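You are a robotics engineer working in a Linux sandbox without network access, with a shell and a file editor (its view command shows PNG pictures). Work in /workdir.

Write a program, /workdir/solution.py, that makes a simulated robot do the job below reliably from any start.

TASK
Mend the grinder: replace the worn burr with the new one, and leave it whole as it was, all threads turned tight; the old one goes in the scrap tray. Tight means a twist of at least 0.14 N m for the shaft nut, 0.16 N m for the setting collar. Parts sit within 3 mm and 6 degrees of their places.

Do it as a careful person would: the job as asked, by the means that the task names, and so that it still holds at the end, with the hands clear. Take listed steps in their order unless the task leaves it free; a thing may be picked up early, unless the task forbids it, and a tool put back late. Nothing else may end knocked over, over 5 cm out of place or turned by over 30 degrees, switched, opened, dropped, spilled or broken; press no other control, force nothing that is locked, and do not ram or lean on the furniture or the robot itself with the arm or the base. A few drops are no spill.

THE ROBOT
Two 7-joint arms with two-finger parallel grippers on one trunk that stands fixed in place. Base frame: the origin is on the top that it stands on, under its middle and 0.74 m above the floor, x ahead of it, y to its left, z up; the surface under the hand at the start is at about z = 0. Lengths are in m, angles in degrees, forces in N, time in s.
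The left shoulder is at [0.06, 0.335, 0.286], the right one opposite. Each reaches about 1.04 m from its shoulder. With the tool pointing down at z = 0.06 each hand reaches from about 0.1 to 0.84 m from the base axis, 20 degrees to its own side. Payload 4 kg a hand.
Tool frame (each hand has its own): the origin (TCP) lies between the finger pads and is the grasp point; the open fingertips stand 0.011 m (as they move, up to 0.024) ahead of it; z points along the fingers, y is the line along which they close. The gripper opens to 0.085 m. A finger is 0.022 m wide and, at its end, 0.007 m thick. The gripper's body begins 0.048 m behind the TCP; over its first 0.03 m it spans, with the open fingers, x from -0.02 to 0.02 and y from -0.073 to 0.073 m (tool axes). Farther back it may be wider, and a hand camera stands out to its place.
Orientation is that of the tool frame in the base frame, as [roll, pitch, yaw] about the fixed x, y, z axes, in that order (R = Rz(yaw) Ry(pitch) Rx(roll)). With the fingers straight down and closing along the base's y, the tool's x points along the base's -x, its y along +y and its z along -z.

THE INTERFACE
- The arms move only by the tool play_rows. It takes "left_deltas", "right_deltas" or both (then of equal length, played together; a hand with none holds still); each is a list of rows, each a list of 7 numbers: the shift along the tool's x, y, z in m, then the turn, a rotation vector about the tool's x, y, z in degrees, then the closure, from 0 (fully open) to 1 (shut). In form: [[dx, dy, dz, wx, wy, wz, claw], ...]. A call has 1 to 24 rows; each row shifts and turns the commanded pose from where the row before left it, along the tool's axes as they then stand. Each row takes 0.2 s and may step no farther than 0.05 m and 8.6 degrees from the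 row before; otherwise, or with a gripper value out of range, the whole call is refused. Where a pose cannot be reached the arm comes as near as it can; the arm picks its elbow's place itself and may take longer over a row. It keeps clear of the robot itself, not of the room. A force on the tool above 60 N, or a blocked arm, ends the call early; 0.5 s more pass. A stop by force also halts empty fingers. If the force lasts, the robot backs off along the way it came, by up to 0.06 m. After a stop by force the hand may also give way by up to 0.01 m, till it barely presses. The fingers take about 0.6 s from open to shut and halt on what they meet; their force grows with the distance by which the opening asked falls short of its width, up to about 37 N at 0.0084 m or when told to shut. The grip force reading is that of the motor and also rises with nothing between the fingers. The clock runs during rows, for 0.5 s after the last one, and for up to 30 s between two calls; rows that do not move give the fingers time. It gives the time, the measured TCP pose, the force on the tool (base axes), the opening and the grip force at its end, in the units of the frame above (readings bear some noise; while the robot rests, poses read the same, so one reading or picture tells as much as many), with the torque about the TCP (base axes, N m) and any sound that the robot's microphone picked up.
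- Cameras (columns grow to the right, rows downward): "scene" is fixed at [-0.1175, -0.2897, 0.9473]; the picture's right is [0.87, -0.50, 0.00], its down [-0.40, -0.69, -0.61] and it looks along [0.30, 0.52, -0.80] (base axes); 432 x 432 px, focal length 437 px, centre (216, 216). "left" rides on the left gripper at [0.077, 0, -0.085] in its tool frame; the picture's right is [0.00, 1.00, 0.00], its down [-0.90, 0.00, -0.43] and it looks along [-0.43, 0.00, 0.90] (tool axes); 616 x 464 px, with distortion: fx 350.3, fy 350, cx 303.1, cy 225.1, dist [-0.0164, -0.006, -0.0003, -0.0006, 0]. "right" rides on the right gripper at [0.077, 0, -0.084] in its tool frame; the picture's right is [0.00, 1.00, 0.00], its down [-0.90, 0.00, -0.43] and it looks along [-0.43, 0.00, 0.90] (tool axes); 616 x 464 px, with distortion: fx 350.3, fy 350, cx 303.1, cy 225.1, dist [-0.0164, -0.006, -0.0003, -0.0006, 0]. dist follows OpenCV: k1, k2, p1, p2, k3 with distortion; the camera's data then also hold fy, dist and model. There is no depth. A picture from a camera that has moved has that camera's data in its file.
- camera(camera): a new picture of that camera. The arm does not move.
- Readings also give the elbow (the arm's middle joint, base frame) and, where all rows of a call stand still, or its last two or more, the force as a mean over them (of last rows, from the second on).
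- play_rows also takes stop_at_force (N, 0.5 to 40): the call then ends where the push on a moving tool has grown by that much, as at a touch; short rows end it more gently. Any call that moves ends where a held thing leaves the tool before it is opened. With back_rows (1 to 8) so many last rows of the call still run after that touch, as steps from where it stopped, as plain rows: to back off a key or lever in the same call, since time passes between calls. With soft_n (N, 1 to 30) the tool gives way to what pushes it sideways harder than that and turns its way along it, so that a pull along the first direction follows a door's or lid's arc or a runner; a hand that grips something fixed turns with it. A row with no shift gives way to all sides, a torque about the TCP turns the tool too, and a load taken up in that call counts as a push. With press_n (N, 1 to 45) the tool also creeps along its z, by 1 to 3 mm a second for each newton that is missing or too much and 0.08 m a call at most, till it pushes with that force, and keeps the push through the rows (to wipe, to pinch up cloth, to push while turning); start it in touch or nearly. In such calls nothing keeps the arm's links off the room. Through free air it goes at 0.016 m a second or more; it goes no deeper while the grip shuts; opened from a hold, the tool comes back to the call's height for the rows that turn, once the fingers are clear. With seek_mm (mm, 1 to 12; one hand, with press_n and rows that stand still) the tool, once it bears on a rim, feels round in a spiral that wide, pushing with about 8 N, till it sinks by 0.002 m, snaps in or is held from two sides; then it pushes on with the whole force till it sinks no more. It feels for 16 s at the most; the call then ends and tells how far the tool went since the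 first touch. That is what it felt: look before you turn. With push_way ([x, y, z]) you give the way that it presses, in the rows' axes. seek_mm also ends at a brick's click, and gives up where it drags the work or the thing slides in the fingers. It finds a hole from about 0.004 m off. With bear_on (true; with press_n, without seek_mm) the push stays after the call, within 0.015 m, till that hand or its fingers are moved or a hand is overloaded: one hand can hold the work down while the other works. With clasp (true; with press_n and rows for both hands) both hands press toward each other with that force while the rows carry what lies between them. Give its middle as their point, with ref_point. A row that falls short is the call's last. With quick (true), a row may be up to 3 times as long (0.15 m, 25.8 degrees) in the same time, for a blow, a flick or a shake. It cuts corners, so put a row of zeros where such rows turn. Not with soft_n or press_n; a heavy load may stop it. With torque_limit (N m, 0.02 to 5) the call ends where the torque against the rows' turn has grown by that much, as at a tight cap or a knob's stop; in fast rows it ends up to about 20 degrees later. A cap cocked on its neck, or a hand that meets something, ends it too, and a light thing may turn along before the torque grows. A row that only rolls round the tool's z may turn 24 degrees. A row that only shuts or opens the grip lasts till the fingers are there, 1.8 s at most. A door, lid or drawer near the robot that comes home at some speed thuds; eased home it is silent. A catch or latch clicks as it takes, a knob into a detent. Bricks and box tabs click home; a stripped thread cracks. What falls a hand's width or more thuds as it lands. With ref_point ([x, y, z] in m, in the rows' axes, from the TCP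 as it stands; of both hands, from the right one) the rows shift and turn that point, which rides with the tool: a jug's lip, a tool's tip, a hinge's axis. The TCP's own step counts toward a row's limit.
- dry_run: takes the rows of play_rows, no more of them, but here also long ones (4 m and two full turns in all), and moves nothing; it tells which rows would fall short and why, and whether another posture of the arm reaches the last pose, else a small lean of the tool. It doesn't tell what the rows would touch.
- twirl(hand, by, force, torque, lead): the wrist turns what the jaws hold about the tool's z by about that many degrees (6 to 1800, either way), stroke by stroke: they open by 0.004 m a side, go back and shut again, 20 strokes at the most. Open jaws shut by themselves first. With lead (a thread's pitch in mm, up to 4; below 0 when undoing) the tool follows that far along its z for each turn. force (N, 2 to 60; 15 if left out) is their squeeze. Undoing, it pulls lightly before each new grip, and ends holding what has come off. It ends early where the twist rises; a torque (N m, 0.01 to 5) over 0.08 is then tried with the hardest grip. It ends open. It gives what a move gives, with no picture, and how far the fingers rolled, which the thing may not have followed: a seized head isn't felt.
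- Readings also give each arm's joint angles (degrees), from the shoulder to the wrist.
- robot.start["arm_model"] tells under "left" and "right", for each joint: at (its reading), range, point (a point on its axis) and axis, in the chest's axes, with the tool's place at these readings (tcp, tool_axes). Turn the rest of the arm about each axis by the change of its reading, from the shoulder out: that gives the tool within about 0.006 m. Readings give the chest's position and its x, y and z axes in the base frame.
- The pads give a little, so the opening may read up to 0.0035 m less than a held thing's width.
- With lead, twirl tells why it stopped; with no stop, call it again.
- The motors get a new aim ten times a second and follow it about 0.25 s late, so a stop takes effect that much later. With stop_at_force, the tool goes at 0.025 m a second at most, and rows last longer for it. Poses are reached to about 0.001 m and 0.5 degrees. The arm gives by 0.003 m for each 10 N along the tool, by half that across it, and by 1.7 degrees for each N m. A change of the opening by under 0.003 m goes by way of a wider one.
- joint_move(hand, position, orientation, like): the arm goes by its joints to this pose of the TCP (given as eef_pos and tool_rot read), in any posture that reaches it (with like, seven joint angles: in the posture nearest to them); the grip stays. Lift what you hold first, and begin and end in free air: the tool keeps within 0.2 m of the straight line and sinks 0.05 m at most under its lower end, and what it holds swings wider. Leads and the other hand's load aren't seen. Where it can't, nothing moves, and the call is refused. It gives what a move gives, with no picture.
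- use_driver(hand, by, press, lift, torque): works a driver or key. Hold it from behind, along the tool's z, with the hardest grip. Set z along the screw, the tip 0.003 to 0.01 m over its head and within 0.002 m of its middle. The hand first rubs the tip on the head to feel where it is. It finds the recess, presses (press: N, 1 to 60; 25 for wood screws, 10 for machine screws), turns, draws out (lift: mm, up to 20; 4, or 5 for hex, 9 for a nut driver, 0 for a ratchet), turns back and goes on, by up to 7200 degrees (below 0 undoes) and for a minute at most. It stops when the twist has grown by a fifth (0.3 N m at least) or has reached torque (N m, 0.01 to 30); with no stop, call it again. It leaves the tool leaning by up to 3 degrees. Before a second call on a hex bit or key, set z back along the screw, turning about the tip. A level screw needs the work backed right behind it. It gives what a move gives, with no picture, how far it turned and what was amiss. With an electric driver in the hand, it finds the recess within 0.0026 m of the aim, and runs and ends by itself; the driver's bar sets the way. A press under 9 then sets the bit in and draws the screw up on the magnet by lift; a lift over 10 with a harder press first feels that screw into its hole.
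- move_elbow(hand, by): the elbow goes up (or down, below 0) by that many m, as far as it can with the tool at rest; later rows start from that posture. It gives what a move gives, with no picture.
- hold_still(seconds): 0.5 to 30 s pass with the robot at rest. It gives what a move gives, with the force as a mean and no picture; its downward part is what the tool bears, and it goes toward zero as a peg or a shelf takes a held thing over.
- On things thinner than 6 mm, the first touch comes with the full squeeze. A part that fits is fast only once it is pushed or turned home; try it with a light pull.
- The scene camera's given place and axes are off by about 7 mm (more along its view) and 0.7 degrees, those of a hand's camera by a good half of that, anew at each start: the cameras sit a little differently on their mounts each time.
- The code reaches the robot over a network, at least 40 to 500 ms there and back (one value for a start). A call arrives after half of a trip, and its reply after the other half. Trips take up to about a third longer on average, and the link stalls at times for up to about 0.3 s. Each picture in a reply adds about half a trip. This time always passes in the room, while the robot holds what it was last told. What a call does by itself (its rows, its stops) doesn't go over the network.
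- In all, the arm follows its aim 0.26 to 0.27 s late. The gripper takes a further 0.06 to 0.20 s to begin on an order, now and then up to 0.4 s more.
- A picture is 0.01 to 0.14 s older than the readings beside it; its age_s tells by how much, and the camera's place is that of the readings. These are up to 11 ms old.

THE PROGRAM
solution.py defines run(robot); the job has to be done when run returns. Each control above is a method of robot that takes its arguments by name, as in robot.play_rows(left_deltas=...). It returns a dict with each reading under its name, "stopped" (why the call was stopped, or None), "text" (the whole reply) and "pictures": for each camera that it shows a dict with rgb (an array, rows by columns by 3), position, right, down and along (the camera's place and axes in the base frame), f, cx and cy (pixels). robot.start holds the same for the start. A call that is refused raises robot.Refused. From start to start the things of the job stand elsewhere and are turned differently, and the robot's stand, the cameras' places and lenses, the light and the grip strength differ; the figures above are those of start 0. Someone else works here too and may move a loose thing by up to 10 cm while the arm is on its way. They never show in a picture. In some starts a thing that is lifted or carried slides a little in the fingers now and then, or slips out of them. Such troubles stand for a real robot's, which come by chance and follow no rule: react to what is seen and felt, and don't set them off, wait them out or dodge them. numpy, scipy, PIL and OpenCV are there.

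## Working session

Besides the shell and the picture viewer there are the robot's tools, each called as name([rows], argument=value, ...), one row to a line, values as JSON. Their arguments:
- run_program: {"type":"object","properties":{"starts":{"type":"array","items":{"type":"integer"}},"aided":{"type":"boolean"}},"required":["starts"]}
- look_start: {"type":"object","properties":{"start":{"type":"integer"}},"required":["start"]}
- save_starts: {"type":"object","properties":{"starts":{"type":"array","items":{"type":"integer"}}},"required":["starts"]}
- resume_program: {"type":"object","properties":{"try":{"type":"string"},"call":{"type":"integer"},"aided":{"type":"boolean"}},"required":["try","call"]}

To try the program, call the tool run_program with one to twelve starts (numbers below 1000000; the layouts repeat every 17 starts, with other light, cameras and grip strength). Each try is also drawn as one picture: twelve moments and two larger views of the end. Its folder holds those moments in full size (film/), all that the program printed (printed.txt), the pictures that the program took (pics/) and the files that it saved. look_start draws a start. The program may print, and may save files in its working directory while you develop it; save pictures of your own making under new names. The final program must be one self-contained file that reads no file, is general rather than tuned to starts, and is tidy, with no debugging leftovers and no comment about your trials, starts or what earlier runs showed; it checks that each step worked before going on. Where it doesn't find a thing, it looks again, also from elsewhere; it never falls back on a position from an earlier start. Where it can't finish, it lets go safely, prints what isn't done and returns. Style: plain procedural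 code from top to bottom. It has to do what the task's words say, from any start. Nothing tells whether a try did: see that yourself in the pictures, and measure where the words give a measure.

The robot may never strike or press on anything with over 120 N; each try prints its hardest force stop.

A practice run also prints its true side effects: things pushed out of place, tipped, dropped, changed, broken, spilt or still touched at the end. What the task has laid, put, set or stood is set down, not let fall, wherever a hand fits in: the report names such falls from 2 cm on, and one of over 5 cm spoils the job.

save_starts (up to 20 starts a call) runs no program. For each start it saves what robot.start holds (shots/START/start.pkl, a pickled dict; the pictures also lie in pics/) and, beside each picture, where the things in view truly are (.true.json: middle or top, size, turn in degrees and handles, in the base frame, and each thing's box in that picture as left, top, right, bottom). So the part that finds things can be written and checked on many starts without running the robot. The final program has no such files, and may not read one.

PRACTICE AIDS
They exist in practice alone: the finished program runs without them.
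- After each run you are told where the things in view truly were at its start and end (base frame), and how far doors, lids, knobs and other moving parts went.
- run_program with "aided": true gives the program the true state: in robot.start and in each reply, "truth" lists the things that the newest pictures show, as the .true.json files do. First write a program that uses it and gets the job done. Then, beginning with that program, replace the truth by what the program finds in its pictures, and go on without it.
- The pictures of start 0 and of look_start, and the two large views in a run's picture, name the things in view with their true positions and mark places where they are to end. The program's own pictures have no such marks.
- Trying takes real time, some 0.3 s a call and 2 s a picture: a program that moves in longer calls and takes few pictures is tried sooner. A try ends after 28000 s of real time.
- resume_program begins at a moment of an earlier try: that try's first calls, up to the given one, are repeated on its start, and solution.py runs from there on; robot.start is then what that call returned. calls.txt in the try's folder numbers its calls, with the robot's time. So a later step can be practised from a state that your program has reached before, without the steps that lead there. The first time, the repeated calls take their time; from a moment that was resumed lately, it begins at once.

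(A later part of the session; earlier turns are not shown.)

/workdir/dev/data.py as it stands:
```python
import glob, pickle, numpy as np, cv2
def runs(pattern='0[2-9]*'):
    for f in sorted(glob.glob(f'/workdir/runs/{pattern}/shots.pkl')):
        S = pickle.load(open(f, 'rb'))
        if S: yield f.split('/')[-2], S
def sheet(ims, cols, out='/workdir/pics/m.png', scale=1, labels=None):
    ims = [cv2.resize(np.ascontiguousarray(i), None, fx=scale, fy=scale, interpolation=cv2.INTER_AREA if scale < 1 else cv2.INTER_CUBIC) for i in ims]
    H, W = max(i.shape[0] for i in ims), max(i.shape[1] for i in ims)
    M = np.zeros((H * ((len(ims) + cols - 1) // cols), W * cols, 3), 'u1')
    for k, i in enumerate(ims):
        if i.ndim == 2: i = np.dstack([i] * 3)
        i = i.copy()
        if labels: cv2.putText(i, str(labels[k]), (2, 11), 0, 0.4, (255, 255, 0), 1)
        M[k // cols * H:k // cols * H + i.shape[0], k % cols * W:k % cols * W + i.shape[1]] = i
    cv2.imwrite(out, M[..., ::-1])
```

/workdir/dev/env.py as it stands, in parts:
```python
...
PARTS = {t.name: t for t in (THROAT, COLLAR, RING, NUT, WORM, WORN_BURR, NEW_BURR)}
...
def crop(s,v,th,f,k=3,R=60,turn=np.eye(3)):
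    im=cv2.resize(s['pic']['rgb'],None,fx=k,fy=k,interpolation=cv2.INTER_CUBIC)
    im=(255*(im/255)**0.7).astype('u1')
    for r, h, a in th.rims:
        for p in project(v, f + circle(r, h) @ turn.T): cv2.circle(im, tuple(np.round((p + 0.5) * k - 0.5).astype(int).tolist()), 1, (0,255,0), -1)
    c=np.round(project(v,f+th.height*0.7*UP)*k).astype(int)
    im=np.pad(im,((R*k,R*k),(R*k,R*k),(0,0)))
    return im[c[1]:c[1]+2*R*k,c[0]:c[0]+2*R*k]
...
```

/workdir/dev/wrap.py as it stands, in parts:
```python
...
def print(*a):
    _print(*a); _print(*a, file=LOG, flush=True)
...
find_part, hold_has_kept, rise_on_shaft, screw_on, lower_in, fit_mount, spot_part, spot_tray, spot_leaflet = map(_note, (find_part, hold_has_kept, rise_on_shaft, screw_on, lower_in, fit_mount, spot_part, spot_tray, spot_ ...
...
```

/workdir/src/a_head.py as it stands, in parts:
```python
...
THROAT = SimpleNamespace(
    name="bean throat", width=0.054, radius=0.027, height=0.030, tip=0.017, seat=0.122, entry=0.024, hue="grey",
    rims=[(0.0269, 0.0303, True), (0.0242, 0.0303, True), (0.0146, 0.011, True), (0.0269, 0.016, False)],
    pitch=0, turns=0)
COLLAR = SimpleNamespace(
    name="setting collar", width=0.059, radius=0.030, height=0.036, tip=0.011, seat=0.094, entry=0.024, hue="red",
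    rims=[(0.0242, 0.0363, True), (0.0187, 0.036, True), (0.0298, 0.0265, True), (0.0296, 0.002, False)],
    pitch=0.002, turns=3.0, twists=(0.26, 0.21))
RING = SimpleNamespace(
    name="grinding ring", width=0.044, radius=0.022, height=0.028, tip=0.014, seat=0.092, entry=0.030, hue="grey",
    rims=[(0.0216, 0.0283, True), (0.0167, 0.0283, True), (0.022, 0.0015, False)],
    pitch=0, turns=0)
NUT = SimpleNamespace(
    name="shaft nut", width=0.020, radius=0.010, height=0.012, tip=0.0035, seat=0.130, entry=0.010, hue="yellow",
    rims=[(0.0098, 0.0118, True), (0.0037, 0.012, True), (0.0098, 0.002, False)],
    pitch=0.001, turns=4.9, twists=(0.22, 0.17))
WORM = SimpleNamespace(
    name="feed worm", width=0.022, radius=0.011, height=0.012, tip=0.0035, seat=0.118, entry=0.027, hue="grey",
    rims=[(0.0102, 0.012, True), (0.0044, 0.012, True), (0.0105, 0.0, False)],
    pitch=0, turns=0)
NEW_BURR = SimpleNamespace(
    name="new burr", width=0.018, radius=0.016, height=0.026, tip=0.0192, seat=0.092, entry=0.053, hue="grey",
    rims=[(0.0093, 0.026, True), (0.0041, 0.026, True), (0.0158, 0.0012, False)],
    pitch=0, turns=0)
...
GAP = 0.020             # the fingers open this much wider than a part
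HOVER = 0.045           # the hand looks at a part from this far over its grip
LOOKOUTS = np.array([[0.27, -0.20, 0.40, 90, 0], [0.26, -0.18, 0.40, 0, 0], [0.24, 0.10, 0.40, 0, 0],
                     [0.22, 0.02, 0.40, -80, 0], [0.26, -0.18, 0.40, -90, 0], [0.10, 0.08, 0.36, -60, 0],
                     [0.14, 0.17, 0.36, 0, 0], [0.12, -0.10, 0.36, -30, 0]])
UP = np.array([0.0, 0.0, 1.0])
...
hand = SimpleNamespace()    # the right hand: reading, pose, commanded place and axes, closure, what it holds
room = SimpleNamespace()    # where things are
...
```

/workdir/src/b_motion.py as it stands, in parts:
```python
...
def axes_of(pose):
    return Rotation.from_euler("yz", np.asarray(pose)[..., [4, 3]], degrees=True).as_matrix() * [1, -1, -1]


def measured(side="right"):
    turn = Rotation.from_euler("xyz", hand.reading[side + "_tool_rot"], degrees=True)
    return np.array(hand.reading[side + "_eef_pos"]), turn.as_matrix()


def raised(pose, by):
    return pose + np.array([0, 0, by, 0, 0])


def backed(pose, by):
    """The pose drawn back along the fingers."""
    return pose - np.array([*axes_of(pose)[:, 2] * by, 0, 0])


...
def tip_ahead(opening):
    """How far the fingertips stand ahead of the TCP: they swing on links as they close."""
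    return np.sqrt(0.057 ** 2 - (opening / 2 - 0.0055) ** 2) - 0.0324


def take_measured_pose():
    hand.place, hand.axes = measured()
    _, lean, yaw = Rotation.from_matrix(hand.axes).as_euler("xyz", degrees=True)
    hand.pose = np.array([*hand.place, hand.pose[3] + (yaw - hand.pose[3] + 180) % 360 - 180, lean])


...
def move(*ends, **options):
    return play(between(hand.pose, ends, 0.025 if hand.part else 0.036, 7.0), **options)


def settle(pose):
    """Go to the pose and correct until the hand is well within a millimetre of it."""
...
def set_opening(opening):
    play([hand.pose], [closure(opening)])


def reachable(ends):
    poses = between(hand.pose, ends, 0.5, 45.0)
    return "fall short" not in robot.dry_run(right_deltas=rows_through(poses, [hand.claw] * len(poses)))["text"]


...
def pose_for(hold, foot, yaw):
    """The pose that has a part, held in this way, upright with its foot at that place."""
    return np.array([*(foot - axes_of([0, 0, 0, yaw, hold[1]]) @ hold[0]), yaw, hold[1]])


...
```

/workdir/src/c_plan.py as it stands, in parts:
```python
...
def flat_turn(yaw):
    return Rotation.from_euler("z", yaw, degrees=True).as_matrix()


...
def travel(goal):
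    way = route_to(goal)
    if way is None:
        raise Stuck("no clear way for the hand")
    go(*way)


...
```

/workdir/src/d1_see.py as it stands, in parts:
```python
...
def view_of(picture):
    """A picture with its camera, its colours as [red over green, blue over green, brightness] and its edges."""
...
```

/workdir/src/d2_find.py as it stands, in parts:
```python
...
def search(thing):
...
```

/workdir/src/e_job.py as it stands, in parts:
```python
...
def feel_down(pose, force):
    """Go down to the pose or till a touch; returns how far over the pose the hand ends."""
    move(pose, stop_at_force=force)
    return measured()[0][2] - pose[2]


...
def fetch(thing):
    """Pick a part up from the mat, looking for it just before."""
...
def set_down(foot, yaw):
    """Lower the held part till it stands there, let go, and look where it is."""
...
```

```bash
cd /workdir && for s in 110 132 109 202 203 204; do echo "#### $s"; grep -E "hold_has_kept 0|lower_in 0|screw_on 0|find_part None|rise_on_shaft (None|0.0[0-9])|seek|left the tool" runs/031_start$s/log.txt | cut -c1-200; grep -c "lower_in/play" runs/031_start$s/log.txt; done
```

```text
#### 110
    >> hold_has_kept 0.0 [ 0.0027 -0.      0.038 ] 7.0
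123 park/go/move/play 17 t 242.2 [0.0636, 0.2268, 0.1963] [-180.0, 10.1, -75.2] F [1.2, 1.2, 0.9] T -0.02 w 0.0 stopped in row 1 (right hand): the held thing left the tool; the commanded pose is now t
    >> hold_has_kept 0.0 [ 0.0009 -0.      0.0247] 10.0
272 travel/go/move/play 24 t 533.9 [0.1031, 0.0455, 0.1596] [-179.9, 10.0, -50.0] F [-1.0, 0.2, -1.0] T -0.01 w 0.0001 stopped in row 9 (right hand): the held thing left the tool; the commanded pose i
    >> rise_on_shaft None  
    >> find_part None  
    >> hold_has_kept 0.0 [ 0.0031 -0.      0.0362] 7.0
    >> hold_has_kept 0.0 [ 0.0018 -0.      0.0303] 10.0
    >> hold_has_kept 0.0 [ 0.0018 -0.      0.0303] 10.0
1
#### 132
    >> hold_has_kept 0.0 [ 0.0026 -0.      0.0274] 10.0
173 park/go/move/play 13 t 370.5 [0.1817, 0.1386, 0.1393] [179.6, 9.5, -59.9] F [0.0, 0.0, -3.2] T -0.01 w 0.0 stopped in row 12 (right hand): the held thing left the tool; the commanded pose is now t
    >> rise_on_shaft None  
    >> hold_has_kept 0.0 [0.0032 0.     0.0303] 10.0
    >> hold_has_kept 0.0 [0.0032 0.     0.0303] 10.0
1
#### 109
    >> find_part None  
3
#### 202
0
#### 203
1
#### 204
1
```

```bash
cd /workdir && cat > dev/ev.py <<'E'
import sys,re
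# condensed log: events only
for d in sys.argv[1:]:
    print('####',d)
    for l in open(f'/workdir/runs/{d}/log.txt'):
        l=l.rstrip()
        if l.startswith('==') : print(l); continue
        if re.search(r'hold_has_kept 0|lower_in 0|screw_on 0|find_part None|rise_on_shaft (None|0\.0\d)|spot_part|not where|stopped:|not done',l): print(l[:150]); continue
        if 'left the tool' in l or 'lower_in/play' in l: print('  ',re.sub(r'F \[.*?\] T \S+|\(right hand\)|; the commanded.*?  ','',l)[:210])
        elif re.search(r'hold_has_kept/look|find_part/look',l) and '-v' in sys.argv: print('  ',l[:150])
E
python3 dev/ev.py 031_start110 031_start132 031_start109; grep -n "ft nut" runs/031_start132/log.txt | grep camera | cut -c1-160 | tail -8;  grep -B3 -A3 "find_part None" runs/031_start110/log.txt runs/031_start109/log.txt | cut -c1-260
```

```text
#### 031_start110
    >> spot_part [0.0245 0.1303 0.    ]
== take_apart bean throat call 34 t 47.2
== take_apart setting collar call 52 t 70.8
    >> hold_has_kept 0.0 [ 0.0027 -0.      0.038 ] 7.0
== take_apart grinding ring call 114 t 225.8
   123 park/go/move/play 17 t 242.2 [0.0636, 0.2268, 0.1963] [-180.0, 10.1, -75.2]  w 0.0 stopped in row 1 : the held thing left the tool; the commanded pose is now the measured one
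the grinding ring is not where it should be; taking it up again
== take_apart shaft nut call 143 t 268.4
== take_apart feed worm call 226 t 468.0
    >> hold_has_kept 0.0 [ 0.0009 -0.      0.0247] 10.0
== take_apart worn burr call 244 t 493.9
== put_together new burr call 261 t 521.0
   272 travel/go/move/play 24 t 533.9 [0.1031, 0.0455, 0.1596] [-179.9, 10.0, -50.0]  w 0.0001 stopped in row 9 : the held thing left the tool[('w burr', [0.032, 0.12, 0.013], -82.0, 0)]
the new burr is not where it should be; taking it up again
    >> rise_on_shaft None
    >> spot_part [0.0332 0.1203 0.    ]
== put_together feed worm call 304 t 577.0
   319 fit/f/lower_in/play 4 6 4 t 600.2 [0.0642, 0.2284, 0.1445] [179.9, 10.4, -75.2]  w 0.0212 stopped in row 4 : it sank and bears again, or is held from two sides[('d worm', [0.064, 0.229, 0.124], -88.0, 0)]
== put_together shaft nut call 323 t 603.9
    >> spot_part None
    >> find_part None
    >> spot_part [0.3509 0.0599 0.    ]
== put_together grinding ring call 422 t 829.3
== put_together setting collar call 442 t 853.8
    >> hold_has_kept 0.0 [ 0.0031 -0.      0.0362] 7.0
    >> hold_has_kept 0.0 [ 0.0018 -0.      0.0303] 10.0
    >> hold_has_kept 0.0 [ 0.0018 -0.      0.0303] 10.0
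== put_together bean throat call 549 t 1078.6
#### 031_start132
    >> spot_part [0.1192 0.0736 0.    ]
== take_apart bean throat call 37 t 44.1
== take_apart setting collar call 55 t 66.2
    >> hold_has_kept 0.0 [ 0.0026 -0.      0.0274] 10.0
== take_apart grinding ring call 101 t 186.4
== take_apart shaft nut call 119 t 213.2
   173 park/go/move/play 13 t 370.5 [0.1817, 0.1386, 0.1393] [179.6, 9.5, -59.9]  w 0.0 stopped in row 12 : the held thing left the tool[('ft nut', [0.149, 0.06, 0.006], 152.0, 180)]
the shaft nut is not where it should be; taking it up again
    >> rise_on_shaft None
    >> spot_part [0.1484 0.0595 0.    ]
== take_apart feed worm call 207 t 406.4
== take_apart worn burr call 225 t 427.7
== put_together new burr call 242 t 451.4
== put_together feed worm call 263 t 476.1
   282 fit/f/lower_in/play 4 6 4 t 500.9 [0.1148, 0.2281, 0.1449] [179.9, 9.8, -60.3]  w 0.0218 stopped in row 4 : it sank and bears again, or is held from two sides; the commanded pose is now t
== put_together shaft nut call 286 t 504.3
== put_together grinding ring call 357 t 687.8
== put_together setting collar call 380 t 715.5
    >> hold_has_kept 0.0 [0.0032 0.     0.0303] 10.0
    >> hold_has_kept 0.0 [0.0032 0.     0.0303] 10.0
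== put_together bean throat call 452 t 873.3
#### 031_start109
    >> spot_part [ 0.0725 -0.0701  0.    ]
== take_apart bean throat call 39 t 68.4
== take_apart setting collar call 57 t 96.2
== take_apart grinding ring call 93 t 216.2
== take_apart shaft nut call 112 t 250.7
== take_apart feed worm call 165 t 427.1
== take_apart worn burr call 182 t 458.6
== put_together new burr call 201 t 492.7
   222 fit/f/lower_in/play 4 6 4 t 530.8 [0.0664, 0.128, 0.1353] [-179.3, 10.9, -38.2]  w 0.0192 stopped in row 4 : it sank and bears again, or is held from two sides[('w burr', [0.064, 0.13, 0.105], -96.0, 0)]
== put_together feed worm call 226 t 535.1
    >> spot_part None
    >> find_part None
    >> spot_part None
    >> spot_part None
    >> spot_part None
    >> spot_part None
    >> spot_part None
    >> spot_part [ 0.3749 -0.4651  0.    ]
   282 fit/f/lower_in/play 4 6 4 t 643.0 [0.0656, 0.1281, 0.1461] [-180.0, 9.7, -37.5]  w 0.0213 stopped in row 4 : it sank and bears again, or is held from two sides[('d worm', [0.064, 0.13, 0.124], 10.0, 0)]
== put_together shaft nut call 286 t 647.2
== put_together grinding ring call 345 t 832.2
== put_together setting collar call 369 t 871.7
== put_together bean throat call 417 t 1015.5
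   436 fit/f/lower_in/play 4 6 4 t 1061.5 [0.0662, 0.1281, 0.16] [-179.6, 10.1, -33.4]  w 0.0538   [('throat', [0.064, 0.13, 0.137], -78.0, 0)]
193:177 take_again/f/rise_on_shaft/look camera [('ft nut', [0.149, 0.06, 0.006], 152.0, 180)]
196:180 take_again/f/rise_on_shaft/look camera [('ft nut', [0.149, 0.06, 0.006], 152.0, 180)]
199:183 take_again/f/rise_on_shaft/look camera [('ft nut', [0.149, 0.06, 0.006], 152.0, 180)]
204:187 fetch/search/look_round/look camera [('ft nut', [0.149, 0.06, 0.006], 152.0, 180)]
209:191 fetch/f/find_part/look camera [('ft nut', [0.149, 0.06, 0.006], 152.0, 180)]
221:202 set_down/f/hold_has_kept/look camera [('ft nut', [0.179, 0.144, 0.05], 91.0, 180)]
341:301 fit/f/hold_has_kept/look camera [('ft nut', [0.115, 0.231, 0.187], 90.0, 180)]
400:357 put_together/f/rise_on_shaft/look camera [('ft nut', [0.114, 0.23, 0.136], 142.0, 180)]
runs/031_start110/log.txt-326 fetch/go/move/play 14 t 609.2 [0.3031, -0.0086, 0.0713] [179.9, 10.1, -75.1] F [-0.3, 0.3, -0.5] T 0.04 w 0.0409   
runs/031_start110/log.txt-327 fetch/f/find_part/look camera [('ft nut', [0.35, 0.06, 0.006], 175.0, 0)]
runs/031_start110/log.txt-    >> spot_part None  
runs/031_start110/log.txt:    >> find_part None  
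runs/031_start110/log.txt-328 search/look_round/set_opening/play 1 t 611.0 [0.3027, -0.0092, 0.0716] [179.9, 10.0, -75.0] F [0.1, 0.6, 0.5] T -0.01 w 0.0853   [('ft nut', [0.35, 0.06, 0.006], 175.0, 0)]
runs/031_start110/log.txt-329 search/look_round/route_to/reachable dry_run every row is in reach
runs/031_start110/log.txt-330 look_round/go/move/play 14 t 614.6 [0.2375, 0.0994, 0.3997] [-180.0, -0.1, 0.3] F [-0.5, -0.8, 0.3] T 0.0 w 0.0853   [('ft nut', [0.35, 0.06, 0.006], 175.0, 0)]
--
runs/031_start109/log.txt-240 fetch/go/move/play 1 t 555.6 [0.3077, -0.485, 0.0718] [-180.0, 9.9, -45.0] F [-0.6, 0.2, 0.0] T -0.02 w 0.0417   [('d worm', [0.375, -0.465, 0.006], -88.0, 0)]
runs/031_start109/log.txt-241 fetch/f/find_part/look camera [('d worm', [0.375, -0.465, 0.006], -88.0, 0)]
runs/031_start109/log.txt-    >> spot_part None  
runs/031_start109/log.txt:    >> find_part None  
runs/031_start109/log.txt-242 search/look_round/set_opening/play 1 t 558.0 [0.3073, -0.4849, 0.0716] [-180.0, 9.9, -44.9] F [0.4, 0.1, -0.1] T 0.01 w 0.0852   [('d worm', [0.375, -0.465, 0.006], -88.0, 0)]
runs/031_start109/log.txt-243 search/look_round/route_to/reachable dry_run every row is in reach
runs/031_start109/log.txt-244 look_round/go/move/play 22 t 563.6 [0.2425, 0.1013, 0.4023] [-179.8, 0.2, -0.1] F [-0.1, -0.1, -0.8] T 0.01 w 0.0852   [('d worm', [0.375, -0.465, 0.006], -88.0, 0)]
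```

```bash
cd /workdir && cat >> dev/env.py <<'E'
def use(s):
    room.mount, room.shift, room.mat, room.grinder = s['mount'], s['shift'], s['mat'], s['grinder']
    hand.reading, hand.hold, hand.pose = s['reading'], s['hold'], s['pose']; hand.part = PARTS.get(s['part'])
    return view_of(s['pic'])
def tr(s, name):
    return next((t for t in s['truth'] if t['name'] == name), None)
E
cat > /tmp/v10.py <<'E'
exec(open('/workdir/dev/env.py').read())
ims=[];lab=[]
for n,S in runs('031*'):
    for s in S:
        if 'hold_has_kept' not in s['tag']: continue
        v=use(s); th=hand.part; place,axes=measured(); t=tr(s,th.name)
        up=axes@axes_of([0,0,0,0,hand.hold[1]]).T
        foot=place+axes@hand.hold[0]
        off=(np.array(t['centre'])-foot-up@UP*th.height/2)@up*1000
        look=lambda: v
        old=hand.hold; k=hold_has_kept()
        if not k or np.abs(off).max()>2 or t['tilt']>2:
            print(n,s['n'],th.name,'true off',off.round(1),'tilt',t['tilt'],'kept',k,'est',((hand.hold[0]-old[0])*1000).round(1),hand.hold[1]-old[1],'w',s['reading']['right_grip_width'])
            ims.append(crop(s,v,th,foot,k=1,R=130,turn=up)); lab.append(f"{n[-3:]} {s['n']} {k}")
sheet(ims,5,labels=lab)
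E
python3 /tmp/v10.py
```

```text
031_start110 109 setting collar true off [ 1.6 -0.3 -7.8] tilt 1 kept False est [0.6 0.  7.5] -3.0 w 0.0585
031_start110 239 feed worm true off [0.9 0.3 2.6] tilt 1 kept False est [-1.   0.  -2.9] 0.0 w 0.0211
031_start110 456 setting collar true off [ 2.2  0.3 -5.3] tilt 0 kept False est [ 0.4 -0.   6. ] -3.0 w 0.0578
031_start110 460 setting collar true off [ 1.7 -0.1  0.3] tilt 3 kept True est [0. 0. 0.] 0.0 w 0.0578
031_start110 478 setting collar true off [ 3.4  0.2 -6.7] tilt 1 kept False est [0. 0. 0.] 0.0 w 0.058
031_start110 482 setting collar true off [  4.5   1.2 -10.4] tilt 2 kept False est [0. 0. 0.] 0.0 w 0.058
031_start132 96 setting collar true off [-3.   0.3  1.4] tilt 0 kept False est [-1.1  0.  -3.4] 0.0 w 0.0589
031_start132 114 grinding ring true off [-0.3 -0.1 -2.2] tilt 0 kept True est [0. 0. 0.] 0.0 w 0.043
031_start132 202 shaft nut true off [-0.2 -0.3  0. ] tilt 180 kept True est [0. 0. 0.] 0.0 w 0.0195Traceback (most recent call last):
  File "/tmp/v10.py", line 9, in <module>
    off=(np.array(t['centre'])-foot-up@UP*th.height/2)@up*1000
                  ~^^^^^^^^^^
TypeError: 'NoneType' object is not subscriptable
```

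View /workdir/pics/m.png

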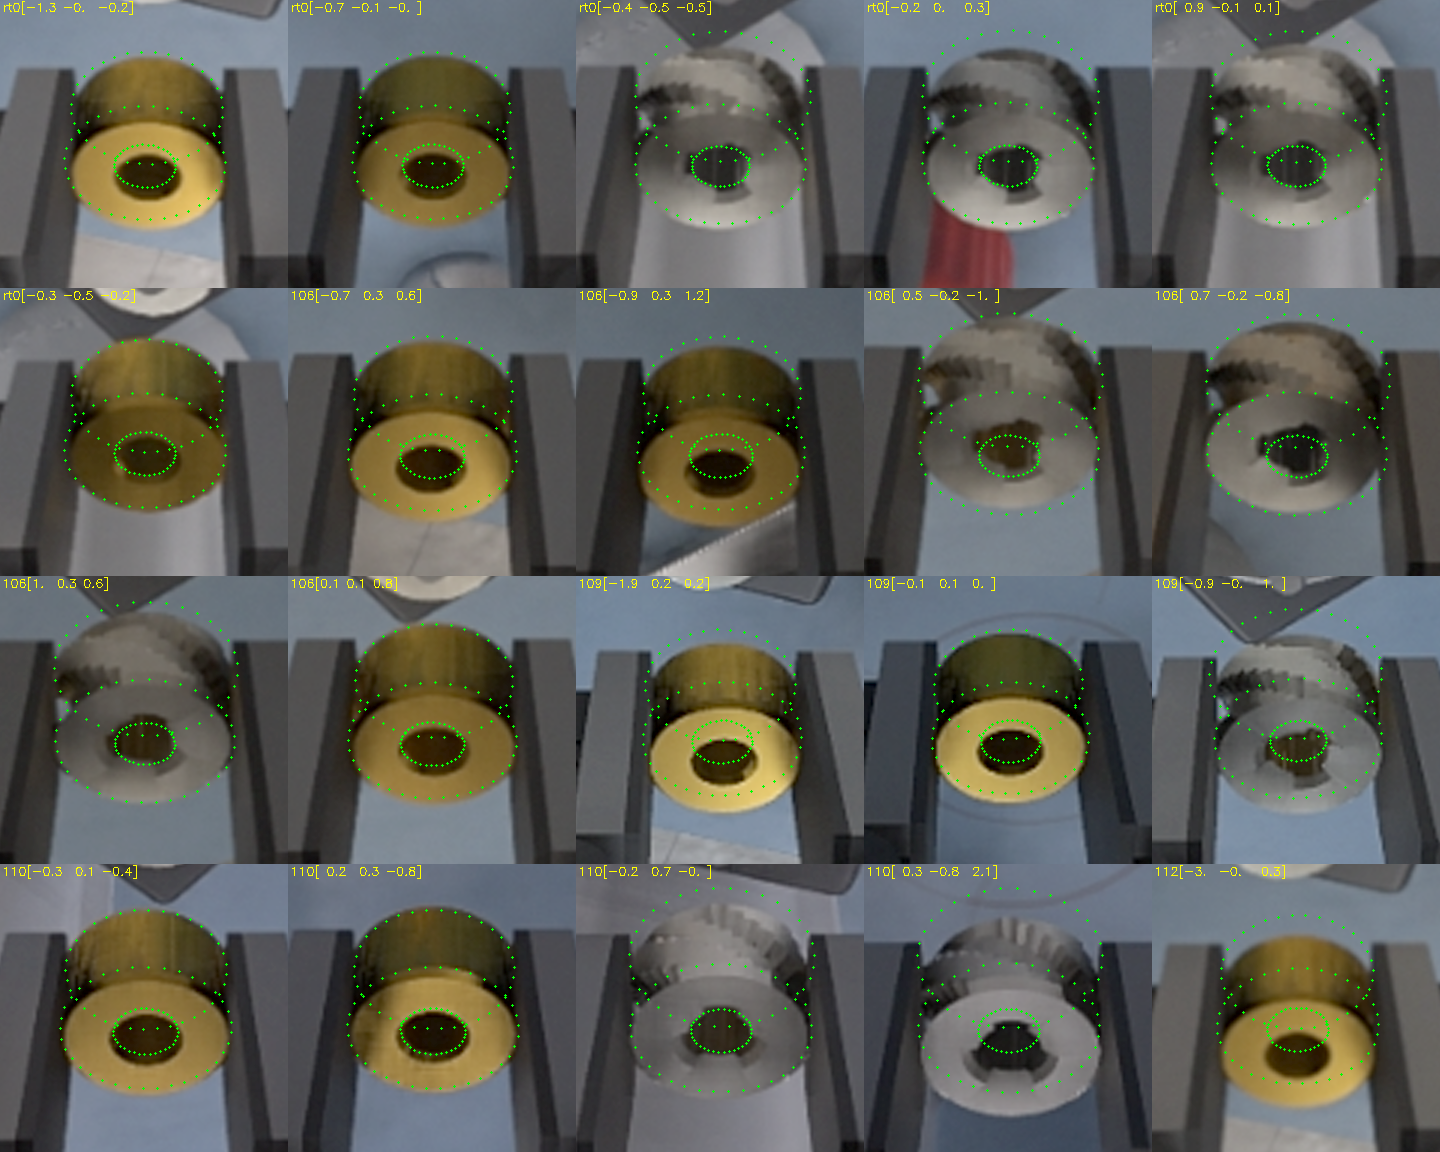

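```bash
cd /workdir && sed -i "s/        off=(np.array(t\['centre'\])/        t=t or dict(centre=[0,0,0],tilt=-1)\n        off=(np.array(t['centre'])/" /tmp/v10.py && python3 /tmp/v10.py
```

```text
031_start110 109 setting collar true off [ 1.6 -0.3 -7.8] tilt 1 kept False est [0.6 0.  7.5] -3.0 w 0.0585
031_start110 239 feed worm true off [0.9 0.3 2.6] tilt 1 kept False est [-1.   0.  -2.9] 0.0 w 0.0211
031_start110 456 setting collar true off [ 2.2  0.3 -5.3] tilt 0 kept False est [ 0.4 -0.   6. ] -3.0 w 0.0578
031_start110 460 setting collar true off [ 1.7 -0.1  0.3] tilt 3 kept True est [0. 0. 0.] 0.0 w 0.0578
031_start110 478 setting collar true off [ 3.4  0.2 -6.7] tilt 1 kept False est [0. 0. 0.] 0.0 w 0.058
031_start110 482 setting collar true off [  4.5   1.2 -10.4] tilt 2 kept False est [0. 0. 0.] 0.0 w 0.058
031_start132 96 setting collar true off [-3.   0.3  1.4] tilt 0 kept False est [-1.1  0.  -3.4] 0.0 w 0.0589
031_start132 114 grinding ring true off [-0.3 -0.1 -2.2] tilt 0 kept True est [0. 0. 0.] 0.0 w 0.043
031_start132 202 shaft nut true off [-0.2 -0.3  0. ] tilt 180 kept True est [0. 0. 0.] 0.0 w 0.0195
031_start132 220 feed worm true off [  49.7 -150.6  -50.5] tilt -1 kept True est [0. 0. 0.] 0.0 w 0.0218
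031_start132 237 worn burr true off [-163.4 -138.9  -59.3] tilt -1 kept True est [0. 0. 0.] 0.0 w 0.0192
031_start132 255 new burr true off [ 141.4 -214.8 -192.3] tilt -1 kept True est [0. 0. 0.] 0.0 w 0.0192
031_start132 276 feed worm true off [ 141.5 -214.  -186.8] tilt -1 kept True est [0. 0. 0.] 0.0 w 0.0218
031_start132 301 shaft nut true off [-0.1  0.1  1.2] tilt 180 kept True est [0. 0. 0.] 0.0 w 0.0197
031_start132 393 setting collar true off [ 3.8  0.4 -3.4] tilt 1 kept False est [0. 0. 0.] 0.0 w 0.0578
031_start132 396 setting collar true off [ 3.4 -0.  -3.7] tilt 1 kept False est [0. 0. 0.] 0.0 w 0.0578
031_start202 236 feed worm true off [0.6 0.1 3.2] tilt 0 kept True est [0. 0. 0.] 0.0 w 0.0213
```

View /workdir/pics/m.png

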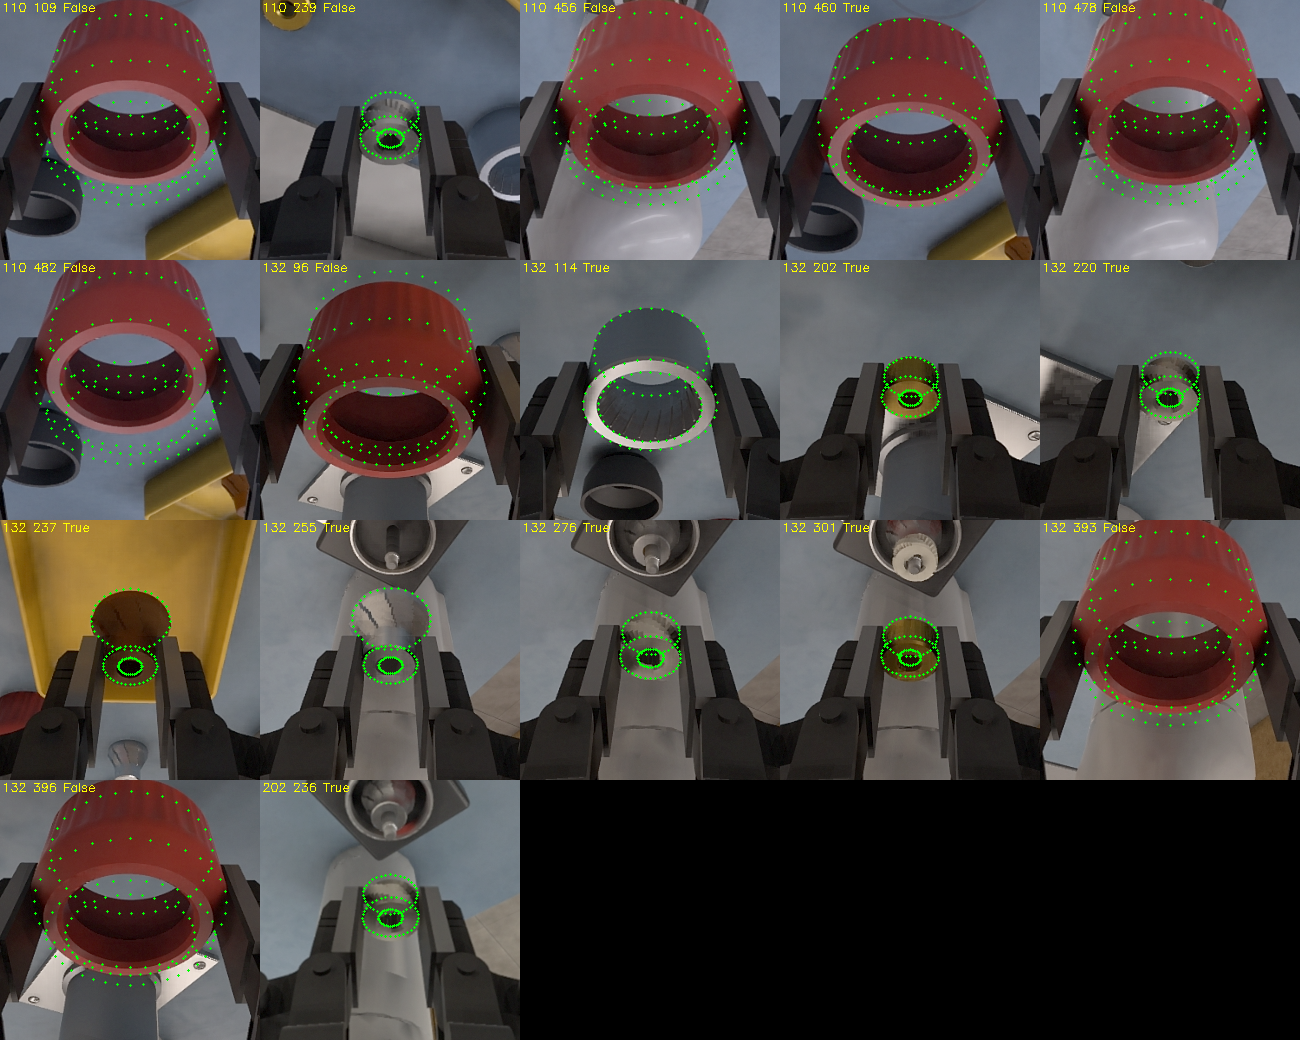

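```bash
cd /workdir && cat > /tmp/v11.py <<'E'
exec(open('/workdir/dev/env.py').read())
S=dict(runs('031_start132'))['031_start132']
s=[s for s in S if s['n']==191][0]
print(tr(s,'shaft nut')); print(s['reading'].keys()); print(s['reading']['text'])
E
python3 /tmp/v11.py; grep -E "^==" runs/031_start203/log.txt; sed -n 170,178p runs/031_start132/calls.txt | cut -c1-300; ls runs/031_start132 runs/031_start132/pics | head -20; grep -n "== put_together new" -A2 runs/031_start203/log.txt | cut -c1-200; sed -n 225,232p runs/031_start203/calls.txt | cut -c1-200
```

```text
{'name': 'shaft nut', 'centre': [0.149, 0.06, 0.006], 'size': [0.02, 0.019, 0.012], 'yaw': 152.0, 'tilt': 180, 'foot_top_z': [0.0, 0.012]}
dict_keys(['stopped', 'text', 't', 'left_eef_pos', 'left_tool_rot', 'left_contact_force', 'left_torque', 'left_grip_width', 'left_gripper_force', 'left_joint angles', 'left_elbow', 'right_eef_pos', 'right_tool_rot', 'right_contact_force', 'right_torque', 'right_grip_width', 'right_gripper_force', 'right_joint angles', 'right_elbow', "right joints allow a turn about the tool's z of", 'chest position', 'chest axes'])
t: 389.9
left_eef_pos: [0.0979, 0.7502, 0.4098]
left_tool_rot: [179.9, -0.1, -179.9]
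left_contact_force: [-0.5, -0.6, 1.4]
left_torque: [0.01, 0.02, 0.0]
left_grip_width: 0.0854
left_gripper_force: 0.0
left_joint angles: [-81.5, 14.8, 5.0, 70.3, -1.2, 94.9, -93.9]
left_elbow: [0.0705, 0.4369, 0.6911]
right_eef_pos: [0.1609, 0.0601, 0.0709]
right_tool_rot: [179.8, 9.9, 0.1]
right_contact_force: [0.4, 0.8, -0.9]
right_torque: [-0.05, -0.03, 0.02]
right_grip_width: 0.0402
right_gripper_force: 0.0
right_joint angles: [74.0, 34.5, 8.1, 110.3, -20.9, 41.5, -50.6]
right_elbow: [0.1308, -0.1008, 0.6311]
right joints allow a turn about the tool's z of: [150.0, -310.0]
chest position: [-0.0001, -0.0001, 0.2858]
chest axes: [[1.0, 0.0, 0.0], [0.0, 1.0, 0.0], [0.0, 0.0, 1.0]]
== take_apart bean throat call 39 t 44.9
== take_apart setting collar call 54 t 63.6
== take_apart grinding ring call 90 t 173.3
== take_apart shaft nut call 107 t 199.6
== take_apart feed worm call 159 t 360.7
== take_apart worn burr call 175 t 385.2
== put_together new burr call 192 t 410.3
== put_together feed worm call 212 t 434.6
== put_together shaft nut call 232 t 459.7
== put_together grinding ring call 304 t 691.4
== put_together setting collar call 328 t 729.1
== put_together bean throat call 373 t 853.0
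170 365.6 s play_rows
171 367.0 s play_rows
172 367.7 s dry_run
173 370.5 s play_rows
174 371.8 s play_rows
175 371.9 s dry_run
176 374.1 s play_rows
177 374.1 s camera
178 374.2 s dry_run
runs/031_start132:
calls.txt
film
film.png
log.txt
pics
printed.txt
shots.pkl
solution.py

runs/031_start132/pics:
000_left.json
000_left.png
000_right.json
000_right.png
000_scene.json
000_scene.png
009_right.json
009_right.png
012_right.json
217:== put_together new burr call 192 t 410.3
218-193 put_together/fetch/set_opening/play 1 t 411.2 [0.1645, -0.0721, 0.092] [179.8, 9.6, -44.8] F [-0.4, 0.2, -1.0] T 0.04 w 0.0383   [('w burr', [0.144, 0.127, 0.013], -94.0, 0)]
219-194 fetch/first_route/route_to/reachable dry_run every row is in reach
225 453.3 s play_rows
226 453.4 s camera
227 454.5 s play_rows
228 455.3 s play_rows
229 457.4 s play_rows
230 458.7 s play_rows
231 459.7 s play_rows
232 459.7 s camera
```

```bash
cd /workdir && cp -r src /tmp/src_v1 && mkdir -p old && cp -r src old/src_v1 && cat > dev/t_flip.py <<'E'


# ---- experiment: lay each part on its side, upside down, and back; photograph
def turn_of(lie): return Rotation.from_euler("yz", np.asarray(lie)[..., [4, 3]], degrees=True).as_matrix()
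def off_mat(pose, width):
    axes = axes_of(pose)
    lowest = pose[2] + axes[2, 2] * tip_ahead(width) - 0.011 * abs(axes[2, 0])
    return raised(pose, max(0.0015 - lowest, 0))
def truth(name):
    r = robot.camera(camera="right")
    return next((t for t in r["truth"] if t["name"] == name), None)
def lie_from(t, thing, heading):
    lie = np.array([0, 0, 0, heading, t["tilt"]], float)
    lie[:3] = np.array(t["centre"]) - turn_of(lie)[:, 2] * thing.height / 2
    return lie
def flip(thing, lie, spot, yaw, a, b):
    """pick at lean a, place at lean b"""
    set_opening(min(2 * thing.radius + GAP, 0.085))
    py = lie[3] if 20 < lie[4] < 160 else yaw
    pads = lie[:3] + turn_of(lie)[:, 2] * ((thing.tip + 0.005) if lie[4] < 160 else thing.height / 2)
    pose = off_mat(np.array([*(pads - axes_of([0, 0, 0, py, a])[:, 2] * (tip_ahead(thing.width) - 0.005)), py, a]), thing.width)
    travel(backed(pose, HOVER)); truth(thing.name)
    move(backed(pose, 0.02)); feel_down(pose, 4); settle(pose); set_opening(0)
    place, axes = measured(); w = hand.reading["right_grip_width"]
    hold = axes.T @ (lie[:3] - place) * [1, 0, 1], a - lie[4]
    move(backed(pose, HOVER)); move(raised(hand.pose, 0.05))
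    tilt = b - hold[1]
    low = min(h * np.cos(np.radians(tilt)) - r * abs(np.sin(np.radians(tilt))) for r, h in ((thing.radius if thing is not THROAT else 0.018, 0), (thing.rims[0][0], thing.height), (thing.width / 2, thing.tip + 0.005)))
    foot = np.array([*spot, -low])
    pose = off_mat(np.array([*(foot - axes_of([0, 0, 0, yaw, b]) @ hold[0]), yaw, b]), w)
    print("  reach", reachable([raised(pose, 0.1), pose]), "w", w, "tilt", tilt)
    move(raised(pose, 0.1)); move(raised(pose, 0.02)); truth(thing.name)
    over = feel_down(raised(pose, -0.008), 3) - 0.008
    set_opening(min(w + GAP, 0.085)); move(backed(hand.pose, HOVER)); t = truth(thing.name)
    move(raised(hand.pose, 0.08)); set_opening(0.085)
    for dyaw, up, side in ((0, 0.12, 0), (70, 0.12, 0), (-70, 0.2, 0.02)):
        move(np.array([spot[0] + side, spot[1], up, yaw + dyaw, 10])); t = truth(thing.name) or t
    move(LOOKOUTS[1]); truth(thing.name); move(LOOKOUTS[4]); t = truth(thing.name) or t
    print("  ", thing.name, "over", round(over, 4), t)
    return lie_from(t, thing, yaw)
def run(the_robot):
    global robot
    robot = the_robot
    hand.reading, hand.part, hand.claw, hand.pose = robot.start, None, 0.0, np.array([0, 0, 0, -45.0, 0])
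    take_measured_pose()
    S = STATE
    room.grinder, room.leaflet, room.tray, room.wall = np.array(S["grinder"]), np.array(S["leaflet"]), np.array(S["tray"]), S["wall"]
    room.loose, room.empty, room.felt, room.mount, room.shift, room.mat = {}, [], [], np.array(S["mount"]), np.array(S["shift"]), np.array(S["mat"])
    P = {t.name: t for t in (THROAT, COLLAR, RING, NUT, WORM, NEW_BURR)}
    room.loose = {n: (P[n], np.array(f)) for n, f in S["loose"].items()}
    room.middle = -37.5
    spot, yaw = np.array(SPOT), YAW
    for thing in (P[n] for n in WHICH):
        robot.watch = thing.name
        home = room.loose.pop(thing.name)[1]
        fetch_back = home.copy()
        room.loose[thing.name] = thing, home
        fetch(thing); travel(raised(pose_for(hand.hold, np.array([*spot, 0]), yaw), HOVER)); set_down(np.array([*spot, 0]), yaw)
        lie = np.array([*room.loose.pop(thing.name)[1], yaw, 0])
        for k in range(2):
            lie = flip(thing, lie, spot, yaw, -50, 30)
        room.loose[thing.name] = thing, lie[:3] * [1, 1, 0]
        spot = spot + [0, 0]
        # put it back out of the way as it is
        lie2 = lie.copy(); del room.loose[thing.name]
        set_opening(min(2 * thing.radius + GAP, 0.085))
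        c = lie[:3] + turn_of(lie)[:, 2] * thing.height / 2
        pose = off_mat(np.array([*(c + [0, 0, 0.004] - axes_of([0, 0, 0, yaw, 10])[:, 2] * (tip_ahead(thing.width) - 0.005)), yaw, 10]), thing.width)
        travel(raised(pose, HOVER)); feel_down(pose, 4); set_opening(0); move(raised(pose, 0.09))
        pose = pose + [*(home - c)[:2], 0, 0, 0]; pose[3] = -37.5
        move(raised(pose, 0.09)); move(raised(pose, 0.01)); feel_down(raised(pose, -0.005), 3); set_opening(min(2 * thing.radius + GAP, 0.085)); move(raised(pose, 0.09))
        print("   back", truth(thing.name))
        room.loose[thing.name] = thing, home
E
cat > dev/state.py <<'E'
# print STATE for resuming a logged run at a call
exec(open('/workdir/dev/env.py').read())
import re, json
d, call = sys.argv[1], int(sys.argv[2])
S = dict(runs(d))[d]; s = [s for s in S if s['n'] <= call][-1]
T = {}
for x in S:
    if x['n'] <= call: T.update({t['name']: t for t in x['truth']})
L = T["grinder leaflet"]; yaw = L["yaw"] + 90
st = dict(grinder=s['grinder'].tolist(), leaflet=[*(np.array(L["centre"]) - flat_turn(yaw) @ [0.0965, 0, 0])[:2].tolist(), yaw], tray=[*T['scrap']['top'][:2], T['scrap']['yaw']], wall=float(s['grinder'][0] + 0.38), mount=s['mount'].tolist(), shift=s['shift'].tolist(), mat=s['mat'].tolist(),
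  loose={n: [*T[n]['centre'][:2], 0] for n in PARTS if n in T and T[n]['centre'][2] < 0.03 and n != 'worn burr'})
print('\nSTATE =', st)
E
python3 dev/state.py 031_start203 192 > /tmp/state.py; cat /tmp/state.py
```

```text
STATE = {'grinder': [0.16407435391788514, 0.2300268759003006], 'leaflet': [0.3085146974174083, 0.2806841572211979, -1.0], 'tray': [0.158, -0.065, -99.0], 'wall': 0.5440743539178852, 'mount': [0.004695474265733114, 0.001467455047709592, -0.0024648401885527292, -0.010382348972825358, 0.00020306901534051852, 0.0012345759598022324], 'shift': [0.00018863737408314485, 0.0009218821203425542, 0.0], 'mat': [-0.10014891624450684, 0.06260094046592712], 'loose': {'bean throat': [0.224, 0.075, 0], 'setting collar': [0.326, -0.051, 0], 'grinding ring': [0.3, -0.175, 0], 'shaft nut': [0.399, -0.15, 0], 'feed worm': [0.399, -0.001, 0], 'new burr': [0.144, 0.127, 0]}}
```

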